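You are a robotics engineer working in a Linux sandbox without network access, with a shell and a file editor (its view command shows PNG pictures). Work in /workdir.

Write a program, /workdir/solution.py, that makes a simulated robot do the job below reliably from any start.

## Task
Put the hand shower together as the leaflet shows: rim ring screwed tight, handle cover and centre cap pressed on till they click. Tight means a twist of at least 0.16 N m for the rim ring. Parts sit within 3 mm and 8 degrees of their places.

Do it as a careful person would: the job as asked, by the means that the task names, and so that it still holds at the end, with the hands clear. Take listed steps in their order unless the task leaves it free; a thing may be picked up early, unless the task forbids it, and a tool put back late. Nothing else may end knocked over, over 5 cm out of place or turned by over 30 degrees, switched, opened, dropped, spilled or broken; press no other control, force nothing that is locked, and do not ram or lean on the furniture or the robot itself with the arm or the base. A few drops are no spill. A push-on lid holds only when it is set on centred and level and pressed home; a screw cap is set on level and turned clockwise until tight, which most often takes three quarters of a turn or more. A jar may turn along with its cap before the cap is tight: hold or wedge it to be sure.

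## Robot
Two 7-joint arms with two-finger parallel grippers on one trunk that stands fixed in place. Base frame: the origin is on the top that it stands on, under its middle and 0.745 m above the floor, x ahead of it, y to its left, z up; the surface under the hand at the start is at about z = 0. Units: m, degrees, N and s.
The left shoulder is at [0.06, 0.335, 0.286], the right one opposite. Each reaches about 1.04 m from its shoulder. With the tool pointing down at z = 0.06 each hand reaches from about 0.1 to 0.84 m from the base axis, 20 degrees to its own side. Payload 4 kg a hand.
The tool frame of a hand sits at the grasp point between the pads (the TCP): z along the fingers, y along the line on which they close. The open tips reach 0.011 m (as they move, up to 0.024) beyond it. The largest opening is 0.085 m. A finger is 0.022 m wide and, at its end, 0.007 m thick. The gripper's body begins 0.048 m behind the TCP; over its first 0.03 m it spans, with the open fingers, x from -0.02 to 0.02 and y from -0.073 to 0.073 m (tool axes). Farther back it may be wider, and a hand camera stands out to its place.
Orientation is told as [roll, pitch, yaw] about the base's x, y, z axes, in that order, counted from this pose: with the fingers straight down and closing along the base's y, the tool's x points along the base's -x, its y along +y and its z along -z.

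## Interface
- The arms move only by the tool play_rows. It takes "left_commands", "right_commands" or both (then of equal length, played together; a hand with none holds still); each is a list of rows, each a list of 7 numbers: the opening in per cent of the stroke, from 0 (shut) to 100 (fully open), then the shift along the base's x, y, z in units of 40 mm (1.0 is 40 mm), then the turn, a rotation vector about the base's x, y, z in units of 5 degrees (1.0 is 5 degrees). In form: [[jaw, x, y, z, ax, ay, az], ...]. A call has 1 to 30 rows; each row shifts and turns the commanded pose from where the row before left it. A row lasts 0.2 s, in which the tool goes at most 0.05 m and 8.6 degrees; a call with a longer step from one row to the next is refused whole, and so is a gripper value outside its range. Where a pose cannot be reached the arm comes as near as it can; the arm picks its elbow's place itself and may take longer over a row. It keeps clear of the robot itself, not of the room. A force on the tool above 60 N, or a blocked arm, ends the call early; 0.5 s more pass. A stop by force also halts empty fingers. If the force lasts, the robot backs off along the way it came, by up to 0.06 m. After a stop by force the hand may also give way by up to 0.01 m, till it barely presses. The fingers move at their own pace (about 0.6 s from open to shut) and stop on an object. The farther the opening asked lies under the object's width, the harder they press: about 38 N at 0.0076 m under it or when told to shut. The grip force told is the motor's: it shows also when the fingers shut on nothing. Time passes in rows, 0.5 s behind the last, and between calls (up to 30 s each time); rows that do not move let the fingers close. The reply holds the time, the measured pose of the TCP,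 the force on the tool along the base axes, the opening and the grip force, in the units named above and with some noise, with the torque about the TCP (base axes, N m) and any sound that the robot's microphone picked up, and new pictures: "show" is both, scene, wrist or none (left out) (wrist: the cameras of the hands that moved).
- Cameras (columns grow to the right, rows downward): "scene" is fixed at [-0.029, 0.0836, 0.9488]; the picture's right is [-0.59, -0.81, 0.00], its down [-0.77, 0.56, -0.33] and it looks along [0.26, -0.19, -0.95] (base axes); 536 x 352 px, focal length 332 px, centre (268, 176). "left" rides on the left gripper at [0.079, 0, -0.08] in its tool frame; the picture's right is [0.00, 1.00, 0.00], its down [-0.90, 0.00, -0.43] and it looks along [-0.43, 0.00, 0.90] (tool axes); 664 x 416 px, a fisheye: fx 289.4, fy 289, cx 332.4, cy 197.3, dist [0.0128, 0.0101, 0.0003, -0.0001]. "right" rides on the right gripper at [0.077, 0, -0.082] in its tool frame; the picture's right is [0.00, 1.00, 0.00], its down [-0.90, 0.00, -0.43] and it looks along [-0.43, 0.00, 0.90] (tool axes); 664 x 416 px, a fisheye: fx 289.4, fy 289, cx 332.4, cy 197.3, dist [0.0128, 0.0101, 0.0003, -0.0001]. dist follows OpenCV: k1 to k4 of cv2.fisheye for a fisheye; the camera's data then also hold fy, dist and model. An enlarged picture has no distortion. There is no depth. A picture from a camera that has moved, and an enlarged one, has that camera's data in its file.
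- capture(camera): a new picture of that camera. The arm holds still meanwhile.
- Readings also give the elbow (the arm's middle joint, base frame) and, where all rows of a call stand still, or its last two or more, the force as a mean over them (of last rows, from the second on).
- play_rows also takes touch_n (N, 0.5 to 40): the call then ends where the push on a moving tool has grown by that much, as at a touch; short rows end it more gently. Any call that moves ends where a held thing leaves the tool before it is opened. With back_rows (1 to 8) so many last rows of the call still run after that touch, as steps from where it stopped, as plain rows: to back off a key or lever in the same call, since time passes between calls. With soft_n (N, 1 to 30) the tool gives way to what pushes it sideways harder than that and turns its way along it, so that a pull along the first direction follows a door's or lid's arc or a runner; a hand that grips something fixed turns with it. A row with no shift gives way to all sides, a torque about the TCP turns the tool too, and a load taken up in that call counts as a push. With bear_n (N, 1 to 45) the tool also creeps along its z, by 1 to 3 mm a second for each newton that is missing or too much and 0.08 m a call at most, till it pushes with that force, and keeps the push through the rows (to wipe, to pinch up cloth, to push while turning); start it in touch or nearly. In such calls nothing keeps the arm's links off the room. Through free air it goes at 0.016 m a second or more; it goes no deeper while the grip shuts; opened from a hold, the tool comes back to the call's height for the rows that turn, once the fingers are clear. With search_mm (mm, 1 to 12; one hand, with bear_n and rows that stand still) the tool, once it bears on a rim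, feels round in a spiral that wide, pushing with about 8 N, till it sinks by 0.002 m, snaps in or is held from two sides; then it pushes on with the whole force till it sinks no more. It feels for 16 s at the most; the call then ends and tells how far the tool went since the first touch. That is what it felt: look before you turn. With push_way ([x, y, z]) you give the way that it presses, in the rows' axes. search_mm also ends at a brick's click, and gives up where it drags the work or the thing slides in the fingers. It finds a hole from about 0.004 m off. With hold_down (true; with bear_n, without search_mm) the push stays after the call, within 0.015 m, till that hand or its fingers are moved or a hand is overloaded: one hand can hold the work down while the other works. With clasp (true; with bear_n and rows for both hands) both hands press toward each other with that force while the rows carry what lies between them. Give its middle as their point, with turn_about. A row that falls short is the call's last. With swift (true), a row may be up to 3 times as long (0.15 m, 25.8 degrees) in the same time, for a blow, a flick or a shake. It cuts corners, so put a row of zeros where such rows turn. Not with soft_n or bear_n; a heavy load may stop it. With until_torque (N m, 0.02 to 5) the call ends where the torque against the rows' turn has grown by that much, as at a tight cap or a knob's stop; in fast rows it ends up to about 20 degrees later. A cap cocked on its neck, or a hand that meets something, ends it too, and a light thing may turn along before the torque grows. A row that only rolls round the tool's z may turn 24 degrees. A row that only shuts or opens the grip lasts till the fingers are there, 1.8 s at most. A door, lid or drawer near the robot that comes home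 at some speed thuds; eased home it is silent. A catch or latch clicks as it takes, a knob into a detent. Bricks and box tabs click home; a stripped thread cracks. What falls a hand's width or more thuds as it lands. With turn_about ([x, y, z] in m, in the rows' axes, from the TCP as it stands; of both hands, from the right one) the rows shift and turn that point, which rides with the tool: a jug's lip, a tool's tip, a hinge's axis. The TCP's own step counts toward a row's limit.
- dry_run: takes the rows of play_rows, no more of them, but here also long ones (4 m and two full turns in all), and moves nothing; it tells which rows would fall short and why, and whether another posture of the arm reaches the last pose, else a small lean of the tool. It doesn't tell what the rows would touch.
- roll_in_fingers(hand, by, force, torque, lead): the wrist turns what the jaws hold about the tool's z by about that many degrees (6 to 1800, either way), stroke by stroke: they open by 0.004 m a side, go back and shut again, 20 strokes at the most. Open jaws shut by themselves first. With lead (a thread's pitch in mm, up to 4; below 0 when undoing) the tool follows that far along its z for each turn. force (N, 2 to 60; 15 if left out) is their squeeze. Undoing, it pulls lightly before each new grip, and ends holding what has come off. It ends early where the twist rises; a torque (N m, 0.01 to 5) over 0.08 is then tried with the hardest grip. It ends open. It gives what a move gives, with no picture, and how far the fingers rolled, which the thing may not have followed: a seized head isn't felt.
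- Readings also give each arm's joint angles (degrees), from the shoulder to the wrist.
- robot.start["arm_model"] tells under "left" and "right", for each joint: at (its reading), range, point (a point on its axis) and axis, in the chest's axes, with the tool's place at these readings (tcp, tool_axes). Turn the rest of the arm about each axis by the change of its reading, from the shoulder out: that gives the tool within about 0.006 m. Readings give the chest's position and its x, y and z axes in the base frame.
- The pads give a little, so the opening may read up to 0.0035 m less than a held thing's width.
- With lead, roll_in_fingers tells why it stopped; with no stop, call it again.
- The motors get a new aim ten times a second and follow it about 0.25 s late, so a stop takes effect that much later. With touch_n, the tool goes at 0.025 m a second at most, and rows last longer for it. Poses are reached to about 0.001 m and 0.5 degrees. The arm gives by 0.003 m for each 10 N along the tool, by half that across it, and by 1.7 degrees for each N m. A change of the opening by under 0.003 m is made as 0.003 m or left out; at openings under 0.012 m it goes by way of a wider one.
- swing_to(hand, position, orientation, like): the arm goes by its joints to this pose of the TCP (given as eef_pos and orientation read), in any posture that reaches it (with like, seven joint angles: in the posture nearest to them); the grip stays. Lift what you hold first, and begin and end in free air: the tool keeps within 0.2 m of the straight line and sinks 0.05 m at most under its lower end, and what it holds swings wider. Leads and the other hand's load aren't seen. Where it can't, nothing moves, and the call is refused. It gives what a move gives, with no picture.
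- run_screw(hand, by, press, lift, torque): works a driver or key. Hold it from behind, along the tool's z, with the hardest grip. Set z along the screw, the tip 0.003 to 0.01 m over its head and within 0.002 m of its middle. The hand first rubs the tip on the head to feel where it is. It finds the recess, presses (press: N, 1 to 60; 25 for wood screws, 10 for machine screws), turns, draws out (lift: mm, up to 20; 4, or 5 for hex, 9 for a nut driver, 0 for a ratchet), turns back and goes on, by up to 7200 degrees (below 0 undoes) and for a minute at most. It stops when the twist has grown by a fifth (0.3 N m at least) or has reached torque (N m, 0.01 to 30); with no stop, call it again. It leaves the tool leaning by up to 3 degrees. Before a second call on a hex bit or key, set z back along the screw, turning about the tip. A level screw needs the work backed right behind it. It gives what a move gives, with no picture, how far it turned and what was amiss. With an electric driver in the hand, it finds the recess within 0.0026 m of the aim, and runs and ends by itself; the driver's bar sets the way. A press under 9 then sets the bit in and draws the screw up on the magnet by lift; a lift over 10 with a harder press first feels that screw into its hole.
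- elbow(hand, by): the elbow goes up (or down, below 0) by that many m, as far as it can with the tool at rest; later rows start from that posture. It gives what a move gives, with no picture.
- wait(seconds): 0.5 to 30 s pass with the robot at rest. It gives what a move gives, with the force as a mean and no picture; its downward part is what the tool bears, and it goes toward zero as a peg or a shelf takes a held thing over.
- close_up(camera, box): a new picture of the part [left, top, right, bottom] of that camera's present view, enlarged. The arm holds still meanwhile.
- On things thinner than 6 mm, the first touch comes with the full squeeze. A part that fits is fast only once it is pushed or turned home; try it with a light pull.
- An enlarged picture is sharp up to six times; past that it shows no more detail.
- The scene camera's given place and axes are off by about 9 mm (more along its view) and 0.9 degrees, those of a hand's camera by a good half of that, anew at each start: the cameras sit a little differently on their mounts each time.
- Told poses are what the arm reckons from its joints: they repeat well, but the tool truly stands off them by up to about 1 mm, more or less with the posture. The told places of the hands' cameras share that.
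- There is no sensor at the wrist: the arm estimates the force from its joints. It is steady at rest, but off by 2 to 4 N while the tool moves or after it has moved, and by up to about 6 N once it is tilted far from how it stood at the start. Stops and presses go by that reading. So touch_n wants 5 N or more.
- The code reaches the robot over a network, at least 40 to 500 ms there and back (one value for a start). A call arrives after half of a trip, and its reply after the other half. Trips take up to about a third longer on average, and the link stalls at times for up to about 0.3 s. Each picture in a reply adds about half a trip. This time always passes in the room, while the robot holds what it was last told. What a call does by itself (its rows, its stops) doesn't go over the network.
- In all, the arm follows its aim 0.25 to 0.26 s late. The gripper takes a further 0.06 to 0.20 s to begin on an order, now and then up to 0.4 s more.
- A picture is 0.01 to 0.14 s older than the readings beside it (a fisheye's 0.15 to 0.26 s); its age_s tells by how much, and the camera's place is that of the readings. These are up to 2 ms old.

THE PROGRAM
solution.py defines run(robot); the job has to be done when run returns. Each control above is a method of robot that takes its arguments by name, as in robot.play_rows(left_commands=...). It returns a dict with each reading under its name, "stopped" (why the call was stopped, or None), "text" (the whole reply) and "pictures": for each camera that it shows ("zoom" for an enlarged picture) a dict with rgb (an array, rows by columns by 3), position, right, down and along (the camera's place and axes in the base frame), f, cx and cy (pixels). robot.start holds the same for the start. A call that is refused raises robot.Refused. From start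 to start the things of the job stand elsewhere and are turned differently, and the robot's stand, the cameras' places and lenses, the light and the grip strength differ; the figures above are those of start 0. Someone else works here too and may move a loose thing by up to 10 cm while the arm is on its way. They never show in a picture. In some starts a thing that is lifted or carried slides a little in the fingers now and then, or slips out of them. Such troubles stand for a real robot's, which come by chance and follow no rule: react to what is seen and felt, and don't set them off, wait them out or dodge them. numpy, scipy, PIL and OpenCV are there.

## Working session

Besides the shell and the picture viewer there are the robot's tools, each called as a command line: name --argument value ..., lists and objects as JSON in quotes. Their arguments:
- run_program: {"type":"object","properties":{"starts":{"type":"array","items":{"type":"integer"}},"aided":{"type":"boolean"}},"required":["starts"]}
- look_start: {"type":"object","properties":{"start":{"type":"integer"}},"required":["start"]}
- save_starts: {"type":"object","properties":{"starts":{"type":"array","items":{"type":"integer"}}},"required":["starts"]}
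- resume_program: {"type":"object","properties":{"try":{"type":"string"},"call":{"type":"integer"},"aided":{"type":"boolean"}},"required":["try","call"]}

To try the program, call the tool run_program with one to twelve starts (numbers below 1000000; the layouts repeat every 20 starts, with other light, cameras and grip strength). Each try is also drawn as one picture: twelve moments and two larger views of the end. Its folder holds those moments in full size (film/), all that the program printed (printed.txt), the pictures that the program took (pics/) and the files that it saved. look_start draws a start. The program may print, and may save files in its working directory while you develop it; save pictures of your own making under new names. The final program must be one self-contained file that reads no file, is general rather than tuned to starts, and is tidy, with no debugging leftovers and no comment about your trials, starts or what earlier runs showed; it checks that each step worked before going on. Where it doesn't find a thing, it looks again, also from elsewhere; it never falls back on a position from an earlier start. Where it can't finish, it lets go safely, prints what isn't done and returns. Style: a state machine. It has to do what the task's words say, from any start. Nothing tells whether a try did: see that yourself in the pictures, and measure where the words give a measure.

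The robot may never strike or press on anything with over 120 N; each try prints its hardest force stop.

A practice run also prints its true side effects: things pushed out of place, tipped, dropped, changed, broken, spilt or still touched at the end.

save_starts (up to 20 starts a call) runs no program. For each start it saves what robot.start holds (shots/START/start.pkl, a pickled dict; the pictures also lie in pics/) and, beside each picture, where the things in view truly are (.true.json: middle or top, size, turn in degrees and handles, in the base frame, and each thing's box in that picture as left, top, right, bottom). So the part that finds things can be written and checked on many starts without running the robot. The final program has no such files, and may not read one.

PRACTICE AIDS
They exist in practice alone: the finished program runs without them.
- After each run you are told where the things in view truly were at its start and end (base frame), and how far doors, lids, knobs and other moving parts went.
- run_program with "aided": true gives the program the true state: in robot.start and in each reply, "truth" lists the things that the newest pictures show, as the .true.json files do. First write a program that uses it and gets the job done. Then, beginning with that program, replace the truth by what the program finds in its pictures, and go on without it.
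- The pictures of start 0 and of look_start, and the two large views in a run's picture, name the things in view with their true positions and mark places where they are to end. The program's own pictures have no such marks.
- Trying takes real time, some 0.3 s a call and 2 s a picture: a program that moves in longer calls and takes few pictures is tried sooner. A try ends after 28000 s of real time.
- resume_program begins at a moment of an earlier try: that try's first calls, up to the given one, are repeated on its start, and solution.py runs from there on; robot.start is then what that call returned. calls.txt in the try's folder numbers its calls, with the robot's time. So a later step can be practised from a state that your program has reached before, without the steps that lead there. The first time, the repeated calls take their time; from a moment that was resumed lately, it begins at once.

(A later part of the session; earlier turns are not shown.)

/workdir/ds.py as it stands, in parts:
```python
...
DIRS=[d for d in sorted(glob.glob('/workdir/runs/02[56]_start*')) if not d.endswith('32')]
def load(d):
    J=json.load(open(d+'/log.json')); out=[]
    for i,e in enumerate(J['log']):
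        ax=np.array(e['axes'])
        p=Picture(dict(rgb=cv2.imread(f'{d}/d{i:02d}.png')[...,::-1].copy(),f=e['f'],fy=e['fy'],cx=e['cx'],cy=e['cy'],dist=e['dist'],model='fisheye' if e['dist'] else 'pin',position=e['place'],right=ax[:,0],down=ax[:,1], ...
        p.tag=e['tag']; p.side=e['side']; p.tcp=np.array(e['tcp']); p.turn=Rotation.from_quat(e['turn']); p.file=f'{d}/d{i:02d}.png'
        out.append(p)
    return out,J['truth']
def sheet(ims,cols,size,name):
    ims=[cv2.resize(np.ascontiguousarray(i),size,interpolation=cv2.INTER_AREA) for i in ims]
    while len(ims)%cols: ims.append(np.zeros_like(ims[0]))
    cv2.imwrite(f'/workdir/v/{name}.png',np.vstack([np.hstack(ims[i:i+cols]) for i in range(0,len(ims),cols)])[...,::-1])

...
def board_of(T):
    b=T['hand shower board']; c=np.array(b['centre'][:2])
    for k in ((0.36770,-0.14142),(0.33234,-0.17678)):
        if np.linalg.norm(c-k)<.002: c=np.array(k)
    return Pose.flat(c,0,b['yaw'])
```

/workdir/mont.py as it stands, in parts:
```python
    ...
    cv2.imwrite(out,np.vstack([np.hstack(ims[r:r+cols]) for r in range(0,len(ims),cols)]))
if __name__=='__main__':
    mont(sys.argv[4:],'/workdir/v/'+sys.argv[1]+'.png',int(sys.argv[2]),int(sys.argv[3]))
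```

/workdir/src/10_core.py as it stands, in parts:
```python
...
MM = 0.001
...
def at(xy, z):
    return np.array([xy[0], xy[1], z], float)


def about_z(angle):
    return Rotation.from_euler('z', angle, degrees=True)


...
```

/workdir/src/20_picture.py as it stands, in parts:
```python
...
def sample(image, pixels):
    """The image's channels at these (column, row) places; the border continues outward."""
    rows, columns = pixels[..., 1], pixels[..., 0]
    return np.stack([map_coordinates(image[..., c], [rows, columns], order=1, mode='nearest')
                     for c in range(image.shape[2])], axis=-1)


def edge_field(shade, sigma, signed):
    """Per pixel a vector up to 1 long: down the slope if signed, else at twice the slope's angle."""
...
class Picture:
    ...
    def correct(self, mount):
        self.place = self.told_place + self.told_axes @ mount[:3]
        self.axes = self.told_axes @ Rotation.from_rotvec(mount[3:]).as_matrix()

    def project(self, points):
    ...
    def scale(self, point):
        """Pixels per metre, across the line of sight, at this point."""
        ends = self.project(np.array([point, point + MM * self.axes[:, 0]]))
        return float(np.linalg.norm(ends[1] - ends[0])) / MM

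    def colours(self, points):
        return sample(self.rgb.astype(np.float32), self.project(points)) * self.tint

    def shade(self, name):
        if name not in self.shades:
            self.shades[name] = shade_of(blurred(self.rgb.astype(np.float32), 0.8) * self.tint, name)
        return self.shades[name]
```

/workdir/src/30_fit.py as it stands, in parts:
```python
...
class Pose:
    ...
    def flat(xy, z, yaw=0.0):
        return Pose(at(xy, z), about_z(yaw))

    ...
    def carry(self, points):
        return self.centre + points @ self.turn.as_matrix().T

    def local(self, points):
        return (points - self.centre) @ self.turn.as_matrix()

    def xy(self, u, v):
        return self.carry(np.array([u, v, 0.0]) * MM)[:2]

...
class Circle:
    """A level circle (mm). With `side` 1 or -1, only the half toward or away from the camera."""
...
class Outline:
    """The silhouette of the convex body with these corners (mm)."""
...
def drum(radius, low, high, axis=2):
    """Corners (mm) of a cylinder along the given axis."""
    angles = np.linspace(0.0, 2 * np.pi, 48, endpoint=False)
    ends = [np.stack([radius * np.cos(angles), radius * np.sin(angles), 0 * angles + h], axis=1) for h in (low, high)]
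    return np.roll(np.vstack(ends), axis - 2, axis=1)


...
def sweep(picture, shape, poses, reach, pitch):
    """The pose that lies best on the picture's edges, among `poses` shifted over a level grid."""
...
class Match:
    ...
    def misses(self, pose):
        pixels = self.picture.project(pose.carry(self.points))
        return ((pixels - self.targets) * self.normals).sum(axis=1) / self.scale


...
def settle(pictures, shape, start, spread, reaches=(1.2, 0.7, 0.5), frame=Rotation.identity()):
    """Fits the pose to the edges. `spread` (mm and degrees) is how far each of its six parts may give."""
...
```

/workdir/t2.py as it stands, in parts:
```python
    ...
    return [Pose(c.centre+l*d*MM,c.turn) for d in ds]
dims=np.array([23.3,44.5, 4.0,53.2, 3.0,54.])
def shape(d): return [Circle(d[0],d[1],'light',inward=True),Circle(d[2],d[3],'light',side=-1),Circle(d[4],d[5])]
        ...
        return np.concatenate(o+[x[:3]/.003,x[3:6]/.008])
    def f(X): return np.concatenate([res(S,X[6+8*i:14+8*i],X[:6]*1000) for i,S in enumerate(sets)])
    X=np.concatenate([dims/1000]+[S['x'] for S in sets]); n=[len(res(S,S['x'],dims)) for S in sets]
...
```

```bash
cd /workdir && sed -i 's/dims=np.array(\[23.3,44.5, 4.0,53.2, 3.0,54.\])/dims=np.array([23.9,42.4, 4.06,52.3, 2.87,54.])/; s/def f(X): return np.concatenate(\[res(S,X\[6+8\*i:14+8\*i\],X\[:6\]\*1000) for i,S in enumerate(sets)\])/def f(X): return np.concatenate([res(S,X[6+8*i:14+8*i],np.r_[X[:5]*1000,54]) for i,S in enumerate(sets)])/' t2.py && python3 t2.py && cat > t3.py <<'E'
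from ds import *
import pickle
cal=pickle.load(open('cal.pkl','rb'))
def atlas(items,rs,zs,name):
    A=np.zeros((3,len(zs),len(rs),3)); 
    a=np.linspace(0,2*np.pi,72,endpoint=False); out=np.stack([np.cos(a),np.sin(a),0*a],1)
    cnt=np.zeros(3)
    for p,pose in items:
        F=edge_field(p.shade('any'),1.0,False); Lg=edge_field(p.shade('light'),1.0,True)
        pts=(rs[None,:,None,None]*out[None,None]+zs[:,None,None,None]*np.array([0,0,1.]))*MM
        px=p.project(pose.carry(pts)); st=p.project(pose.carry(pts+1e-5*np.cross([0,0,1.],out)))-px
        n=np.stack([-st[...,1],st[...,0]],-1); n/=np.linalg.norm(n,axis=-1,keepdims=True)
        n2=np.stack([n[...,0]**2-n[...,1]**2,2*n[...,0]*n[...,1]],-1)
        r=(sample(F,px)*n2).sum(-1); l=(sample(Lg,px)*n).sum(-1)
        eye=pose.local(p.place); fc=out@(eye[:3]*[1,1,0]/np.linalg.norm(eye[:2]))
        for k,m in enumerate((fc>-2,fc>0.1,fc<-0.1)):
            A[k,...,1]+=r[...,m].mean(-1); A[k,...,0]+=l[...,m].mean(-1); cnt[k]+=1
    A/=cnt[:,None,None,None]
    from scipy.ndimage import maximum_filter
    for k,nm in enumerate(('all','near','far')):
        G=A[k,...,1]; pk=(G==maximum_filter(G,size=(15,7)))&(G>.35)
        print(name,nm,sorted([(round(float(G[i,j]),2),round(float(rs[j]),1),round(float(zs[i]),1),'L%+.1f'%A[k,i,j,0]) for i,j in zip(*np.nonzero(pk))],reverse=True)[:9])
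    return A
if __name__=='__main__':
    items=[]
    for d in DIRS:
        P,T=load(d); B=board_of(T)
        for p in P:
            if p.tag=='cup':
                x=cal[d,p.side]; p.correct(x[:6]); items.append((p,Pose.flat(B.xy(-35,-20)+x[6:8],0,B.yaw)))
    A=atlas(items,np.arange(1.5,33,.1),np.arange(10,57,.25),'cup')
    cv2.imwrite('v/a.png',cv2.resize(np.clip(np.hstack([A[k,::-1,:,1] for k in range(3)])*300,0,255).astype(np.uint8),None,fx=1.6,fy=4))
E
python3 t3.py
```

```text
[23.99 42.37  4.06 52.31  2.88 54.  ]
[23.92 42.34  4.05 52.3   2.86 54.  ]
[23.9  42.35  4.05 52.3   2.86 54.  ]
20 l mount [-3.7  5.1  1.3] [ 0.81  0.22 -0.07] cup [0.56 0.86] res 0.084
20 r mount [ 4.4 -1.  -0.9] [ 0.01  0.07 -0.34] cup [0.53 0.07] res 0.117
21 l mount [-3.9 -3.3  2.5] [-0.05  0.07  0.21] cup [0.42 0.19] res 0.063
21 r mount [2.8 3.4 5.8] [-0.62 -0.22  0.24] cup [0.39 0.07] res 0.071
22 l mount [-3.6  0.6 -3.5] [0.69 0.02 0.14] cup [0.78 0.73] res 0.095
22 r mount [-2.  -1.7 -1. ] [-0.3  -0.3  -0.26] cup [0.46 0.49] res 0.106
23 l mount [0.5 0.  4.1] [-0.46  1.21 -0.57] cup [0.32 1.04] res 0.131
23 r mount [ 3.5 -1.2 -1.6] [ 0.36 -0.98  0.87] cup [0.72 0.24] res 0.152
24 l mount [-1.9 -2.8  3.9] [ 0.63 -0.84  0.02] cup [-0.69  0.06] res 0.114
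24 r mount [-3.1  1.3 -6.8] [ 0.33  0.12 -0.33] cup [-0.34 -0.8 ] res 0.119
25 l mount [-0.6  2.3  9.7] [0.08 0.81 0.14] cup [0.1  1.12] res 0.076
25 r mount [2.1 2.1 2.6] [0.12 0.04 0.4 ] cup [-0.23 -0.01] res 0.093
28 l mount [3.6 3.4 0.9] [-0.    0.18 -0.41] cup [ 0.78 -0.73] res 0.118
28 r mount [1.5 1.9 2.5] [-0.03  0.87 -0.22] cup [ 0.39 -0.37] res 0.124
33 l mount [-1.8  1.1 -0.7] [-0.17 -0.17  0.61] cup [ 0.61 -0.06] res 0.126
33 r mount [0.3 1.4 3.1] [-0.25 -0.05 -0.11] cup [0.29 0.19] res 0.090
36 l mount [ 1.6 -2.9 -5.7] [ 0.34 -0.74  0.7 ] cup [ 0.88 -1.5 ] res 0.083
36 r mount [ 3.  -3.  -7.1] [ 1.2  -0.13 -0.05] cup [ 0.05 -0.68] res 0.123
cup all [(0.81, 4.0, 52.2, 'L+0.8'), (0.79, 23.9, 42.2, 'L-0.7'), (0.7, 24.8, 43.5, 'L-0.6'), (0.69, 26.0, 43.5, 'L+0.6'), (0.68, 30.0, 31.5, 'L+0.5'), (0.64, 26.9, 42.0, 'L+0.5'), (0.57, 25.0, 40.8, 'L-0.4'), (0.45, 23.9, 17.5, 'L-0.3'), (0.45, 2.8, 54.0, 'L+0.4')]
cup near [(0.82, 30.0, 31.5, 'L+0.7'), (0.76, 23.9, 42.2, 'L-0.6'), (0.74, 24.7, 44.5, 'L-0.6'), (0.7, 4.1, 52.5, 'L+0.7'), (0.67, 30.4, 26.8, 'L+0.6'), (0.61, 25.7, 47.2, 'L+0.0'), (0.57, 26.0, 43.5, 'L+0.4'), (0.54, 4.1, 17.8, 'L+0.3'), (0.53, 24.2, 13.5, 'L-0.2')]
cup far [(0.9, 4.0, 52.5, 'L+0.9'), (0.85, 26.7, 42.2, 'L+0.7'), (0.82, 23.9, 42.2, 'L-0.7'), (0.69, 24.8, 43.5, 'L-0.5'), (0.67, 29.1, 35.2, 'L+0.1'), (0.67, 27.8, 37.2, 'L+0.1'), (0.63, 23.1, 47.2, 'L-0.1'), (0.62, 25.3, 40.2, 'L-0.5'), (0.61, 2.7, 54.5, 'L+0.6')]
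```

View /workdir/v/a.png

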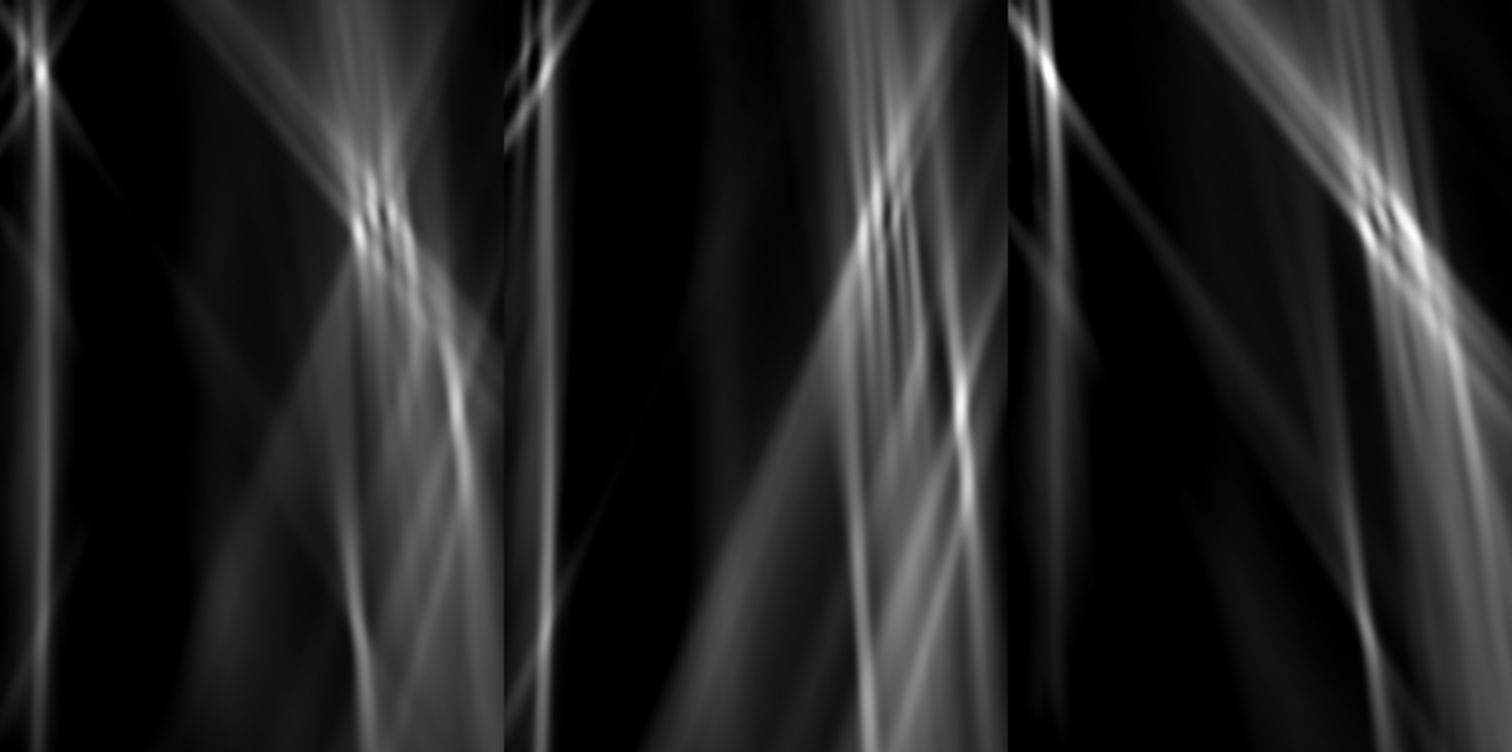

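```bash
cd /workdir && cat >> src/30_fit.py <<'E'


def along_sight(picture, pose, distances):
    """The pose moved nearer and farther (mm) along the camera's line of sight."""
    sight = (pose.centre - picture.place) / np.linalg.norm(pose.centre - picture.place)
    return [Pose(pose.centre + sight * distance * MM, pose.turn) for distance in distances]


def bundle(pictures, shape, pose):
    """The camera's mount and the shape's level place that agree best with all pictures."""
    matches = []
    for picture in pictures:
        rough = sweep(picture, shape, along_sight(picture, pose, range(-15, 16, 3)), 20 * MM, 0.8 * MM)
        rough = sweep(picture, shape, along_sight(picture, rough, (-3, -2, -1, 0, 1, 2, 3)), 1.2 * MM, 0.2 * MM)
        matches += settle([picture], shape, rough, (2, 2, 2, 0, 0, 0), (0.5, 0.4)).matches

    def misfit(values):
        for picture in pictures:
            picture.correct(values[:6])
        placed = Pose(pose.centre + at(values[6:], 0.0), pose.turn)
        return np.concatenate([m.misses(placed) * m.weights / MM for m in matches]
                              + [values[:3] / (4 * MM), values[3:6] / np.radians(0.5)])

    values = least_squares(misfit, np.zeros(8), loss='soft_l1', x_scale=MM).x
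    misfit(values)
    return values[:6], settle(pictures, shape, Pose(pose.centre + at(values[6:], 0.0), pose.turn), (1, 1, 0, 0, 0, 0), (0.5,))
E
cat > t1.py <<'E'
from ds import *
import time,pickle
H=44
CUP=[Circle(23.9,42.8-H,'light',inward=True),Circle(24.8,44-H),Circle(26,44-H),Circle(26.85,42.6-H,side=-1),Circle(4.03,52.8-H,'light'),Circle(2.85,54.5-H),Circle(30,32-H,side=1)]
out={}
for d in DIRS:
    P,T=load(d); B=board_of(T); c=Pose.flat(B.xy(-35,-20),H*MM,B.yaw)
    for side in('left','right'):
        ps=[p for p in P if p.tag=='cup' and p.side==side]
        res=[]
        for sel in ((0,1,2,3,4),(1,2,3),(0,2,3),(0,1,2,3)):
            for p in ps: p.correct(np.zeros(6))
            t=time.time()
            x,s=bundle([ps[i] for i in sel],CUP,c)
            if len(sel)==5: out[d,side]=np.r_[x,s.pose.centre[:2]-c.centre[:2]]; first=f"{d[-2:]} {side[0]} {np.round(x[:3]*1000,1)} {np.round(np.degrees(x[3:]),2)} cup {np.round((s.pose.centre-c.centre)[:2]*1000,1)} sup {s.support:.2f} t {time.time()-t:.1f}"
            p=ps[1]; p.correct(x)
            res.append(np.concatenate([p.project(p.tcp+[0,0,-h])/p.scale(p.tcp+[0,0,-h]) for h in (.02,.09)]+[p.project(p.tcp)*0]) if 0 else np.concatenate([p.project(p.tcp+[0,0,-h])/5 for h in (.02,.09)]))
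        print(first,'|',' '.join(str(np.round(r-res[0],1)) for r in res[1:3]))
pickle.dump(out,open('cal.pkl','wb'))
E
python3 t1.py
```

```text
20 l [-3.5  5.3  0.9] [ 0.81  0.16 -0.02] cup [0.6 0.9] sup 0.88 t 4.3 | [ 0.1  0.5 -0.  -0.6] [ 0.1 -0.1  0.  -0. ]
20 r [ 4.5 -0.7 -1.3] [ 0.02  0.05 -0.33] cup [0.5 0.1] sup 0.85 t 4.2 | [ 0.  -0.1  0.  -0.1] [-0.   0.2  0.1  0. ]
21 l [-4.  -3.1  2.1] [-0.04  0.1   0.18] cup [0.4 0.2] sup 0.88 t 3.8 | [-0.3 -0.   0.2  0.1] [-0.1 -0.1  0.1 -0. ]
21 r [2.8 3.6 5.3] [-0.62 -0.23  0.27] cup [0.4 0. ] sup 0.93 t 3.9 | [ 0.  -0.2 -0.   0.3] [-0.  -0.  -0.1 -0. ]
22 l [-3.6  0.6 -3.9] [ 0.63 -0.01  0.16] cup [0.8 0.8] sup 0.88 t 3.9 | [-0.2  0.3  0.2 -0.3] [-0.1  0.2  0.1  0. ]
22 r [-2.  -1.5 -1.4] [-0.31 -0.3  -0.23] cup [0.5 0.5] sup 0.91 t 3.8 | [ 0.1 -0.1 -0.1  0.1] [-0.1  0.  -0.1  0. ]
23 l [ 0.9 -0.1  3.3] [-0.52  1.04 -0.39] cup [0.5 1.1] sup 0.71 t 3.9 | [-0.5 -0.2  0.2  0.3] [-0.5 -0.3  0.2 -0. ]
23 r [ 3.5 -1.3 -2.2] [ 0.26 -0.95  0.74] cup [0.7 0.2] sup 0.80 t 3.8 | [ 0.3  0.1 -0.3  0. ] [ 0.7 -0.1 -0.3  0. ]
24 l [-1.1 -2.1  3.1] [ 0.73 -1.14  0.25] cup [-0.6  0. ] sup 0.68 t 4.0 | [ 0.9  0.5 -0.7 -0.6] [ 0.5  0.6 -0.4  0.1]
24 r [-3.1  1.6 -7. ] [ 0.38  0.11 -0.32] cup [-0.3 -0.8] sup 0.83 t 4.2 | [-0.1  0.1  0.2 -0.4] [-0.  -0.   0.2 -0.1]
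25 l [-0.6  2.5  9.3] [0.08 0.79 0.15] cup [0.1 1.1] sup 0.90 t 4.2 | [-0.4 -0.1  0.4 -0.1] [-0.2  0.   0.3 -0. ]
25 r [2.1 2.4 2.1] [0.13 0.04 0.43] cup [-0.2 -0. ] sup 0.85 t 4.1 | [-0.   0.1 -0.  -0.1] [-0.1  0.4 -0.2  0.1]
28 l [3.4 3.8 0.4] [ 0.    0.26 -0.55] cup [ 0.8 -0.6] sup 0.72 t 4.1 | [ 0.2 -0.  -0.  -0.2] [-0.2 -0.2  0.  -0.1]
28 r [1.6 0.7 2.2] [-0.59  0.81 -0.22] cup [ 0.4 -0.4] sup 0.90 t 4.0 | [-0.2 -0.   0.2  0. ] [-0.2 -0.3  0.2 -0.1]
33 l [-1.3  1.1 -1.3] [-0.19 -0.31  0.57] cup [ 0.8 -0.2] sup 0.83 t 4.0 | [ 0.1 -0.  -0.2  0.2] [-0.2  0.  -0.3  0.1]
33 r [0.4 1.4 2.6] [-0.29 -0.09 -0.1 ] cup [0.3 0.2] sup 0.85 t 4.1 | [ 0.1 -0.1 -0.1  0.1] [-0.1 -0.3 -0.1 -0.1]
36 l [ 1.5 -3.  -6.2] [ 0.24 -0.71  0.55] cup [ 1.  -1.4] sup 0.87 t 4.2 | [ 0.   0.1 -0.  -0.2] [ 0.5 -0.2 -0.1 -0. ]
36 r [ 2.9 -3.2 -8. ] [ 1.05 -0.12  0.05] cup [ 0.1 -0.7] sup 0.77 t 4.0 | [ 0.2  0.6 -0.3 -0.4] [-0.2  0.4 -0.2  0.1]
```

```bash
cd /workdir && cat > t4.py <<'E'
from t3 import *
init={'spreader plate':(16,[Circle(22.5,4),Circle(4.5,4),Outline(drum(22.5,-4,4),'green')]),
'swirl wheel':(16,[Outline(drum(22.5,-4,4),'blue')]),
'nozzle plate':(18,[Circle(22.5,5.5),Circle(4.5,6,'light',inward=True)]),
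'rim seal':(22,[Outline(drum(29.3,-1.5,1.5),'red')]),
'rim ring':(18.5,[Circle(21,6),Circle(29.5,4)]),
'centre cap':(18,[Outline(drum(9,-6,4),'any')])}
ims=[]
for n,(z,sh) in init.items():
    items=[];k=0
    for d in DIRS:
        P,T=load(d); B=board_of(T)
        for p in P:
            if p.tag==n and T[n]['tilt']==0:
                x=cal[d,p.side]; p.correct(x[:6]); c=Pose.flat(T[n]['centre'],z*MM)
                q=sweep(p,sh,[c],.003,.0003); s=settle([p],sh,q,(2,2,0,0,0,0))
                items.append((p,s.pose)); print(np.round((s.pose.centre-c.centre)[:2]*1000,1),round(s.support,2),end=' ')
                k+=1
                if k in(1,3):
                    u,v=p.project(s.pose.centre).astype(int); h=170 if 'cap' not in n else 70
                    ims.append(p.rgb[v-h:v+h,u-h:u+h][::-1,::-1])
    print()
    atlas(items,np.arange(1.5,33,.1),np.arange(-9,9,.25),n)
sheet(ims,4,(400,400),'a')
E
python3 t4.py
```

```text
[ 1.4 -0.5] 0.5 [ 0.8 -0.4] 0.4 [0. 0.] 0.36 [-1.4  1.4] 0.5 [0.1 0.5] 0.52 [-0.3  0.6] 0.38 [ 0.2 -0.8] 0.44 [ 1.2 -0.7] 0.35 [ 1.3 -2.1] 0.41 
spreader plate all [(0.91, 4.6, 3.8, 'L-0.9'), (0.84, 23.1, 4.2, 'L+0.4'), (0.72, 24.0, 2.0, 'L+0.1'), (0.69, 3.6, 0.8, 'L-0.5'), (0.37, 22.1, -7.0, 'L+0.0')]
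spreader plate near [(0.94, 4.7, 4.0, 'L-0.9'), (0.85, 22.9, -3.2, 'L+0.1'), (0.83, 23.1, 4.5, 'L+0.5')]
spreader plate far [(0.89, 4.8, 3.2, 'L-0.9'), (0.86, 23.2, 4.0, 'L+0.3'), (0.86, 22.7, 5.0, 'L+0.3'), (0.67, 4.2, -1.0, 'L-0.3')]
[ 0.9 -0.5] 0.57 [-0.3  0. ] 0.69 [-0.6 -0.9] 0.54 
swirl wheel all [(0.89, 4.8, 4.0, 'L-0.8'), (0.85, 23.1, 3.8, 'L+0.4'), (0.85, 22.7, 1.8, 'L+0.0'), (0.81, 22.1, 6.0, 'L-0.1'), (0.79, 23.6, -0.2, 'L-0.2'), (0.7, 3.4, 0.0, 'L-0.3'), (0.67, 6.0, 0.5, 'L-0.1'), (0.66, 22.5, -5.8, 'L+0.1'), (0.66, 21.0, 4.0, 'L-0.6')]
swirl wheel near [(0.92, 4.5, 3.0, 'L-0.8'), (0.89, 23.2, 4.2, 'L+0.6'), (0.89, 22.5, -5.5, 'L+0.1'), (0.87, 22.2, 0.2, 'L+0.4'), (0.76, 22.3, 7.2, 'L-0.3'), (0.68, 6.3, 7.8, 'L-0.5'), (0.65, 8.2, 6.2, 'L+0.6'), (0.65, 6.0, 0.5, 'L+0.5'), (0.62, 20.9, 3.0, 'L-0.5')]
swirl wheel far [(0.9, 21.3, 6.8, 'L+0.0'), (0.88, 4.9, 3.8, 'L-0.8'), (0.87, 23.0, 1.2, 'L-0.5'), (0.76, 19.3, 8.0, 'L-0.7'), (0.68, 3.5, -0.2, 'L-0.0'), (0.62, 5.9, 7.0, 'L+0.4'), (0.53, 8.4, 2.0, 'L+0.5'), (0.52, 7.4, 4.2, 'L+0.5'), (0.45, 23.0, -7.0, 'L+0.1')]
[ 0.8 -0. ] 0.72 [1.4 0.3] 0.7 [ 0.9 -0.4] 0.57 [0.6 1.2] 0.69 [ 0.5 -0.5] 0.55 [-0.3  0.7] 0.6 [ 2.4 -0.5] 0.71 [ 1.4 -0.1] 0.66 [ 1.2 -2.2] 0.74 
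nozzle plate all [(0.93, 4.5, 6.0, 'L-0.9'), (0.74, 22.8, 7.0, 'L+0.4'), (0.67, 22.1, 3.8, 'L+0.3'), (0.63, 21.2, 7.2, 'L-0.5'), (0.59, 7.2, 7.2, 'L+0.5'), (0.56, 8.0, 7.0, 'L-0.4'), (0.56, 2.7, 1.2, 'L-0.3'), (0.54, 5.7, 3.2, 'L-0.2'), (0.52, 6.3, 2.0, 'L-0.4')]
nozzle plate near [(0.95, 4.5, 6.0, 'L-0.9'), (0.83, 22.7, 6.0, 'L+0.6'), (0.67, 8.0, 6.8, 'L-0.5'), (0.63, 7.2, 7.2, 'L+0.5'), (0.58, 21.2, 7.2, 'L-0.4'), (0.53, 22.8, -5.0, 'L-0.1')]
nozzle plate far [(0.91, 4.5, 6.0, 'L-0.9'), (0.72, 21.9, 4.0, 'L+0.2'), (0.72, 20.8, 6.0, 'L+0.5'), (0.65, 22.7, 7.2, 'L+0.2'), (0.63, 24.1, 0.0, 'L+0.2'), (0.56, 3.0, 0.2, 'L+0.1'), (0.53, 7.3, 7.0, 'L+0.4'), (0.47, 8.3, 5.0, 'L+0.0')]
[-1.3  1. ] 0.44 [1.2 0.2] 0.47 [1.8 1. ] 0.43 [1.2 1.5] 0.51 [0.3 0.3] 0.58 [0.4 0.2] 0.43 [ 0.9 -0.6] 0.37 [0.5 1.1] 0.37 [-0.1  0.1] 0.49 
rim seal all [(0.97, 30.0, 1.8, 'L+0.0'), (0.96, 26.3, 0.0, 'L+0.7'), (0.95, 27.0, 1.2, 'L-0.2'), (0.89, 29.2, -5.2, 'L+0.3'), (0.86, 27.7, 6.0, 'L-0.0'), (0.86, 27.0, 7.0, 'L+0.1')]
rim seal near [(0.97, 30.0, 0.5, 'L-0.2'), (0.95, 27.0, 1.5, 'L-0.3'), (0.94, 26.3, -0.8, 'L+0.2')]
rim seal far [(0.98, 30.0, 1.8, 'L-0.0'), (0.98, 27.7, -1.8, 'L+0.6'), (0.98, 25.8, 1.5, 'L+0.9')]
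[-0.5 -0.5] 0.72 [0.4 0.4] 0.63 [0.7 0. ] 0.69 [1.  1.4] 0.63 [-1.  -3.6] 0.67 [-0.3  0.9] 0.67 [ 0.7 -0.3] 0.65 [0.6 0.3] 0.72 [-0.4 -0.3] 0.61 
rim ring all [(0.89, 20.8, 6.2, 'L-0.8'), (0.74, 29.7, 3.8, 'L+0.5'), (0.72, 28.3, 6.5, 'L+0.1'), (0.42, 26.8, -7.5, 'L-0.1'), (0.4, 25.3, -4.8, 'L-0.3'), (0.36, 29.3, -9.0, 'L+0.0')]
rim ring near [(0.87, 20.8, 6.2, 'L-0.8'), (0.78, 29.9, 4.8, 'L+0.6'), (0.62, 28.3, 6.2, 'L-0.4'), (0.46, 29.8, -6.5, 'L+0.4')]
rim ring far [(0.93, 20.8, 6.0, 'L-0.9'), (0.89, 21.6, 2.0, 'L-0.7'), (0.83, 28.3, 6.5, 'L+0.5')]
[1.6 0.2] 0.99 [ 0.9 -0.4] 0.97 [0.5 0.4] 1.0 [0.5 0.4] 1.0 [-0.8  0.3] 0.99 [-0.4  1.2] 1.0 [0.  0.2] 1.0 [0.4 0.3] 1.0 [ 0.7 -1.1] 1.0 
centre cap all [(0.96, 9.0, 4.0, 'L+0.9'), (0.55, 10.9, -0.5, 'L+0.2'), (0.48, 9.3, -5.2, 'L+0.4')]
centre cap near [(0.95, 9.1, 4.2, 'L+0.9'), (0.82, 9.1, -5.8, 'L+0.6')]
centre cap far [(0.97, 9.1, 4.0, 'L+0.9')]
```

View /workdir/v/a.png

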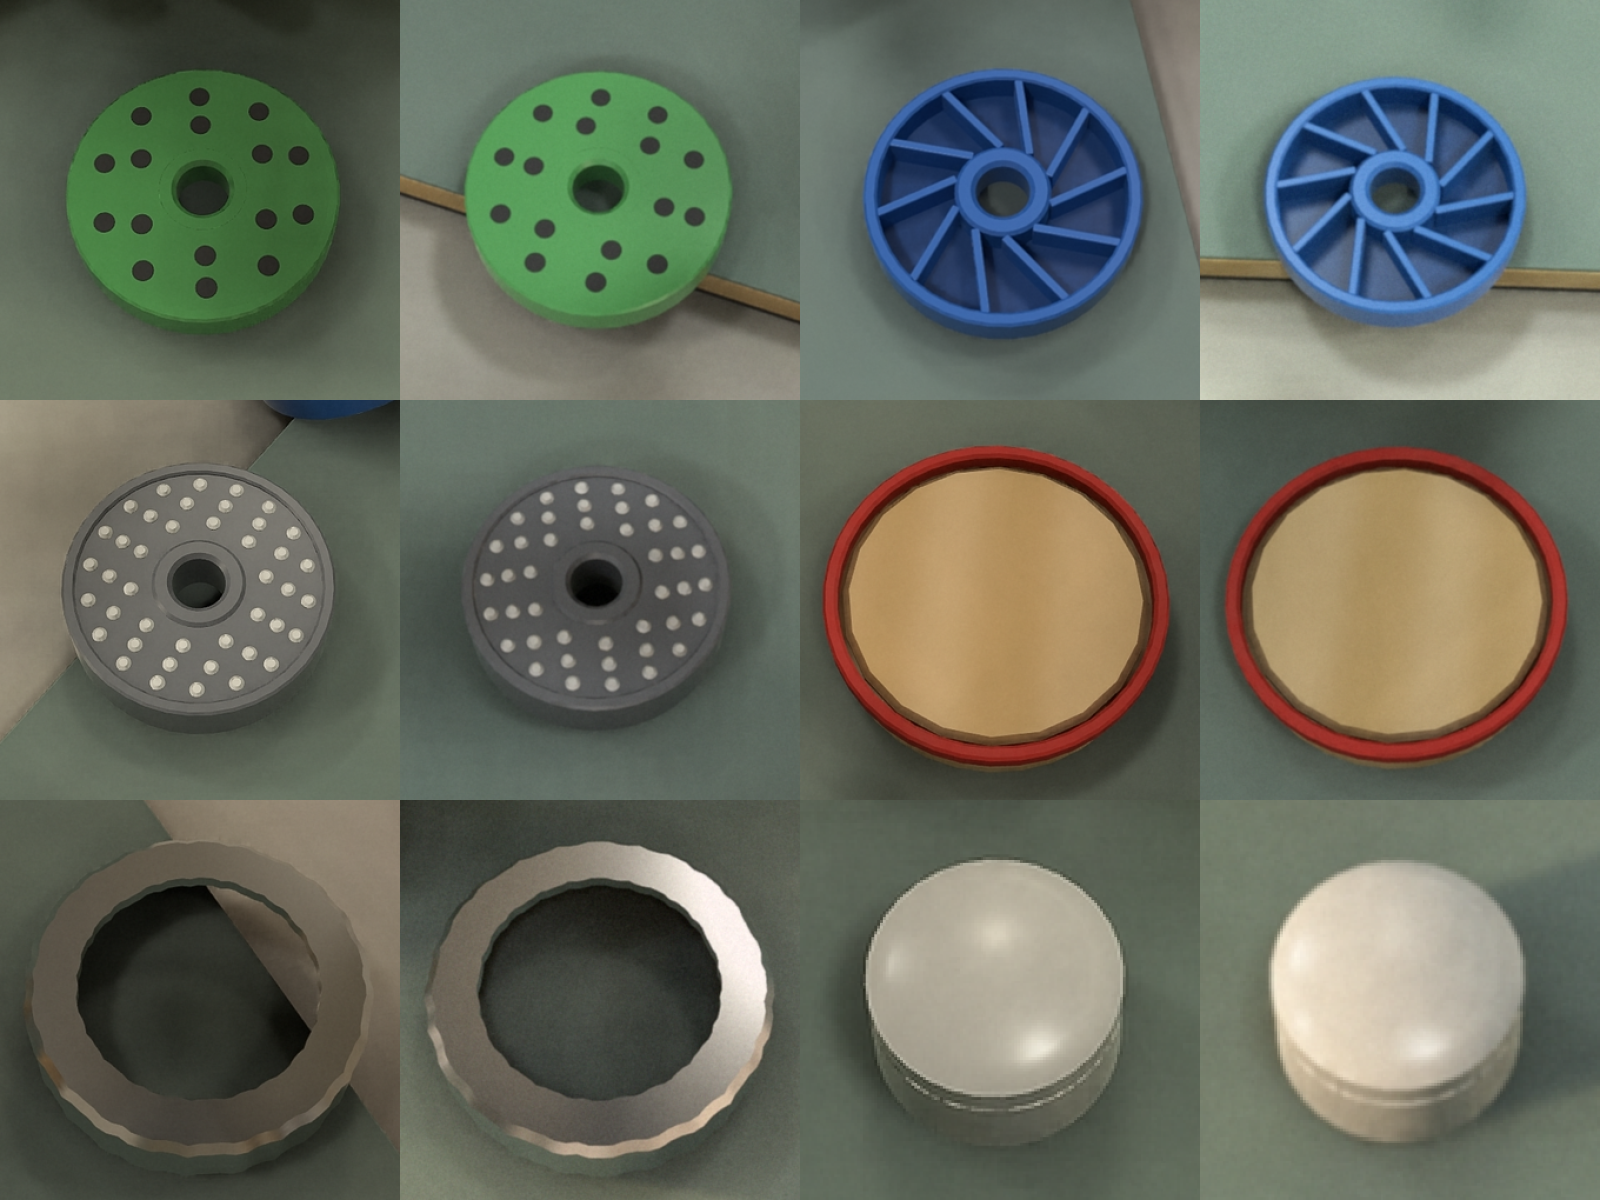

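```bash
cd /workdir
cat > t5.py <<'E'
from ds import *
import pickle
cal=pickle.load(open('cal.pkl','rb'))
def ch(rgb):
    r,g,b=rgb.T; t=r+g+b+12; return np.stack([(r-g)/t,(g-(r+b)/2)/t,(b-r)/t,np.log(t)],1)
def ringpts(r0,r1,z):
    a=np.random.default_rng(0).uniform(0,7,600); r=np.random.default_rng(1).uniform(r0,r1,600)
    return np.stack([r*np.cos(a),r*np.sin(a),0*a+z],1)*MM
def boxpts(l,w,z):
    g=np.random.default_rng(0); return np.stack([g.uniform(-l,l,600),g.uniform(-w,w,600),np.zeros(600)+z],1)*MM
S={'bead cartridge':boxpts(37,4,7),'handle cover':boxpts(37,9,7),'swirl wheel':ringpts(7,18,3),'spreader plate':ringpts(7,20,4),'nozzle plate':ringpts(7,20,6),'rim seal':ringpts(27.7,29,1.5),'rim ring':ringpts(22.5,27,6.5),'centre cap':ringpts(0,6,5)}
R={}
np.set_printoptions(linewidth=200,suppress=True)
for d in DIRS:
    P,T=load(d); B=board_of(T); tint={}
    for side in('left','right'):
        p=[p for p in P if p.tag=='cup' and p.side==side][0]
        c=np.median(p.colours(Pose.flat(B.xy(-35,-20),0).carry(ringpts(42,55,12))),0); tint[side]=BOARD_COLOUR/(c/c.sum())
    c=np.median(P[1].colours(B.carry(boxpts(280,120,12))),0); print(d[-2:],np.round(c),np.round(BOARD_COLOUR/(c/c.sum()),2),np.round(tint['left'],2),np.round(tint['right'],2))
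    for p in P:
        p.tint=tint[p.side]; p.correct(cal[d,p.side][:6])
        if p.tag in S:
            t=T[p.tag]; pose=Pose(np.array(t['centre'])+[*cal[d,p.side][6:],0],about_z(t['yaw']))
            R.setdefault(p.tag,[]).append(np.percentile(ch(p.colours(pose.carry(S[p.tag]))),(15,50,85),axis=0))
            pts=pose.carry(ringpts(43,55,-6)); loc=B.local(pts); on=(abs(loc[:,0])<.285)&(abs(loc[:,1])<.12); off=(abs(loc[:,0])>.297)|(loc[:,1]<-.132)
            R.setdefault('board',[]).append(np.percentile(ch(p.colours(pts[on])),(15,50,85),axis=0))
            if off.sum()>50: R.setdefault('table',[]).append(np.percentile(ch(p.colours(pts[off])),(15,50,85),axis=0))
            if p.tag=='rim seal': R.setdefault('wood',[]).append(np.percentile(ch(p.colours(pose.carry(ringpts(0,22,0)))),(15,50,85),axis=0))
for n,r in R.items():
    r=np.array(r); print(f'{n:15s}',' | '.join(f"{nm} {r[:,0,k].min():.2f} [{r[:,1,k].min():.2f} {r[:,1,k].max():.2f}] {r[:,2,k].max():.2f}" for k,nm in enumerate(('red','green','blue','light'))))
E
python3 t5.py
```

```text
20 [127. 138. 119.] [0.95 0.99 1.07] [0.96 0.98 1.06] [0.93 0.99 1.08]
21 [142. 151. 138.] [0.96 1.01 1.03] [0.96 1.   1.04] [0.99 1.   1.  ]
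22 [126. 140. 126.] [0.98 1.   1.02] [0.99 1.   1.02] [0.96 1.   1.04]
23 [145. 158. 144.] [0.97 1.   1.02] [0.98 1.   1.03] [0.99 0.99 1.02]
24 [131. 152. 142.] [1.02 0.99 0.99] [1.02 0.99 0.99] [1.02 0.99 1.  ]
25 [132. 153. 147.] [1.03 1.   0.97] [1.03 1.   0.97] [1.03 0.99 0.99]
28 [121. 135. 127.] [0.99 1.01 1.  ] [0.99 1.   1.01] [1. 1. 1.]
33 [152. 175. 168.] [1.02 1.   0.97] [1.04 1.   0.97] [1.03 1.01 0.96]
36 [158. 170. 149.] [0.95 1.   1.06] [0.96 0.99 1.06] [1.02 0.97 1.01]
bead cartridge  red 0.03 [0.21 0.24] 0.27 | green -0.09 [-0.05 -0.05] 0.00 | blue -0.40 [-0.36 -0.33] -0.05 | light 5.21 [5.52 5.98] 6.22
board           red -0.05 [-0.04 -0.03] -0.02 | green 0.02 [0.03 0.04] 0.04 | blue -0.03 [-0.02 0.02] 0.02 | light 5.06 [5.44 6.21] 6.25
table           red 0.00 [0.00 0.02] 0.02 | green -0.00 [-0.00 0.01] 0.01 | blue -0.05 [-0.04 -0.02] -0.02 | light 5.62 [5.92 6.45] 6.47
handle cover    red -0.09 [-0.09 -0.08] -0.07 | green 0.01 [0.01 0.02] 0.03 | blue 0.10 [0.10 0.15] 0.16 | light 5.70 [5.72 6.07] 6.09
spreader plate  red -0.20 [-0.19 -0.16] -0.13 | green 0.13 [0.16 0.19] 0.20 | blue -0.01 [-0.00 0.01] 0.01 | light 5.20 [5.45 6.21] 6.25
nozzle plate    red -0.01 [-0.00 0.00] 0.01 | green -0.00 [-0.00 0.00] 0.00 | blue -0.02 [-0.01 0.01] 0.02 | light 5.36 [5.58 6.12] 6.28
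centre cap      red 0.00 [0.00 0.01] 0.02 | green -0.00 [0.00 0.01] 0.01 | blue -0.04 [-0.04 -0.01] -0.01 | light 6.14 [6.18 6.41] 6.47
swirl wheel     red -0.18 [-0.12 -0.07] -0.02 | green -0.09 [-0.05 -0.03] -0.02 | blue 0.08 [0.20 0.39] 0.48 | light 3.99 [4.62 5.63] 6.02
rim seal        red 0.14 [0.37 0.40] 0.42 | green -0.20 [-0.19 -0.17] -0.04 | blue -0.46 [-0.43 -0.40] -0.22 | light 5.12 [5.44 5.81] 5.90
wood            red 0.05 [0.05 0.06] 0.07 | green 0.01 [0.02 0.02] 0.03 | blue -0.17 [-0.16 -0.15] -0.13 | light 6.03 [6.07 6.35] 6.43
rim ring        red -0.00 [0.00 0.02] 0.02 | green -0.01 [-0.00 0.01] 0.01 | blue -0.07 [-0.06 -0.02] 0.00 | light 5.41 [5.55 6.17] 6.66
```

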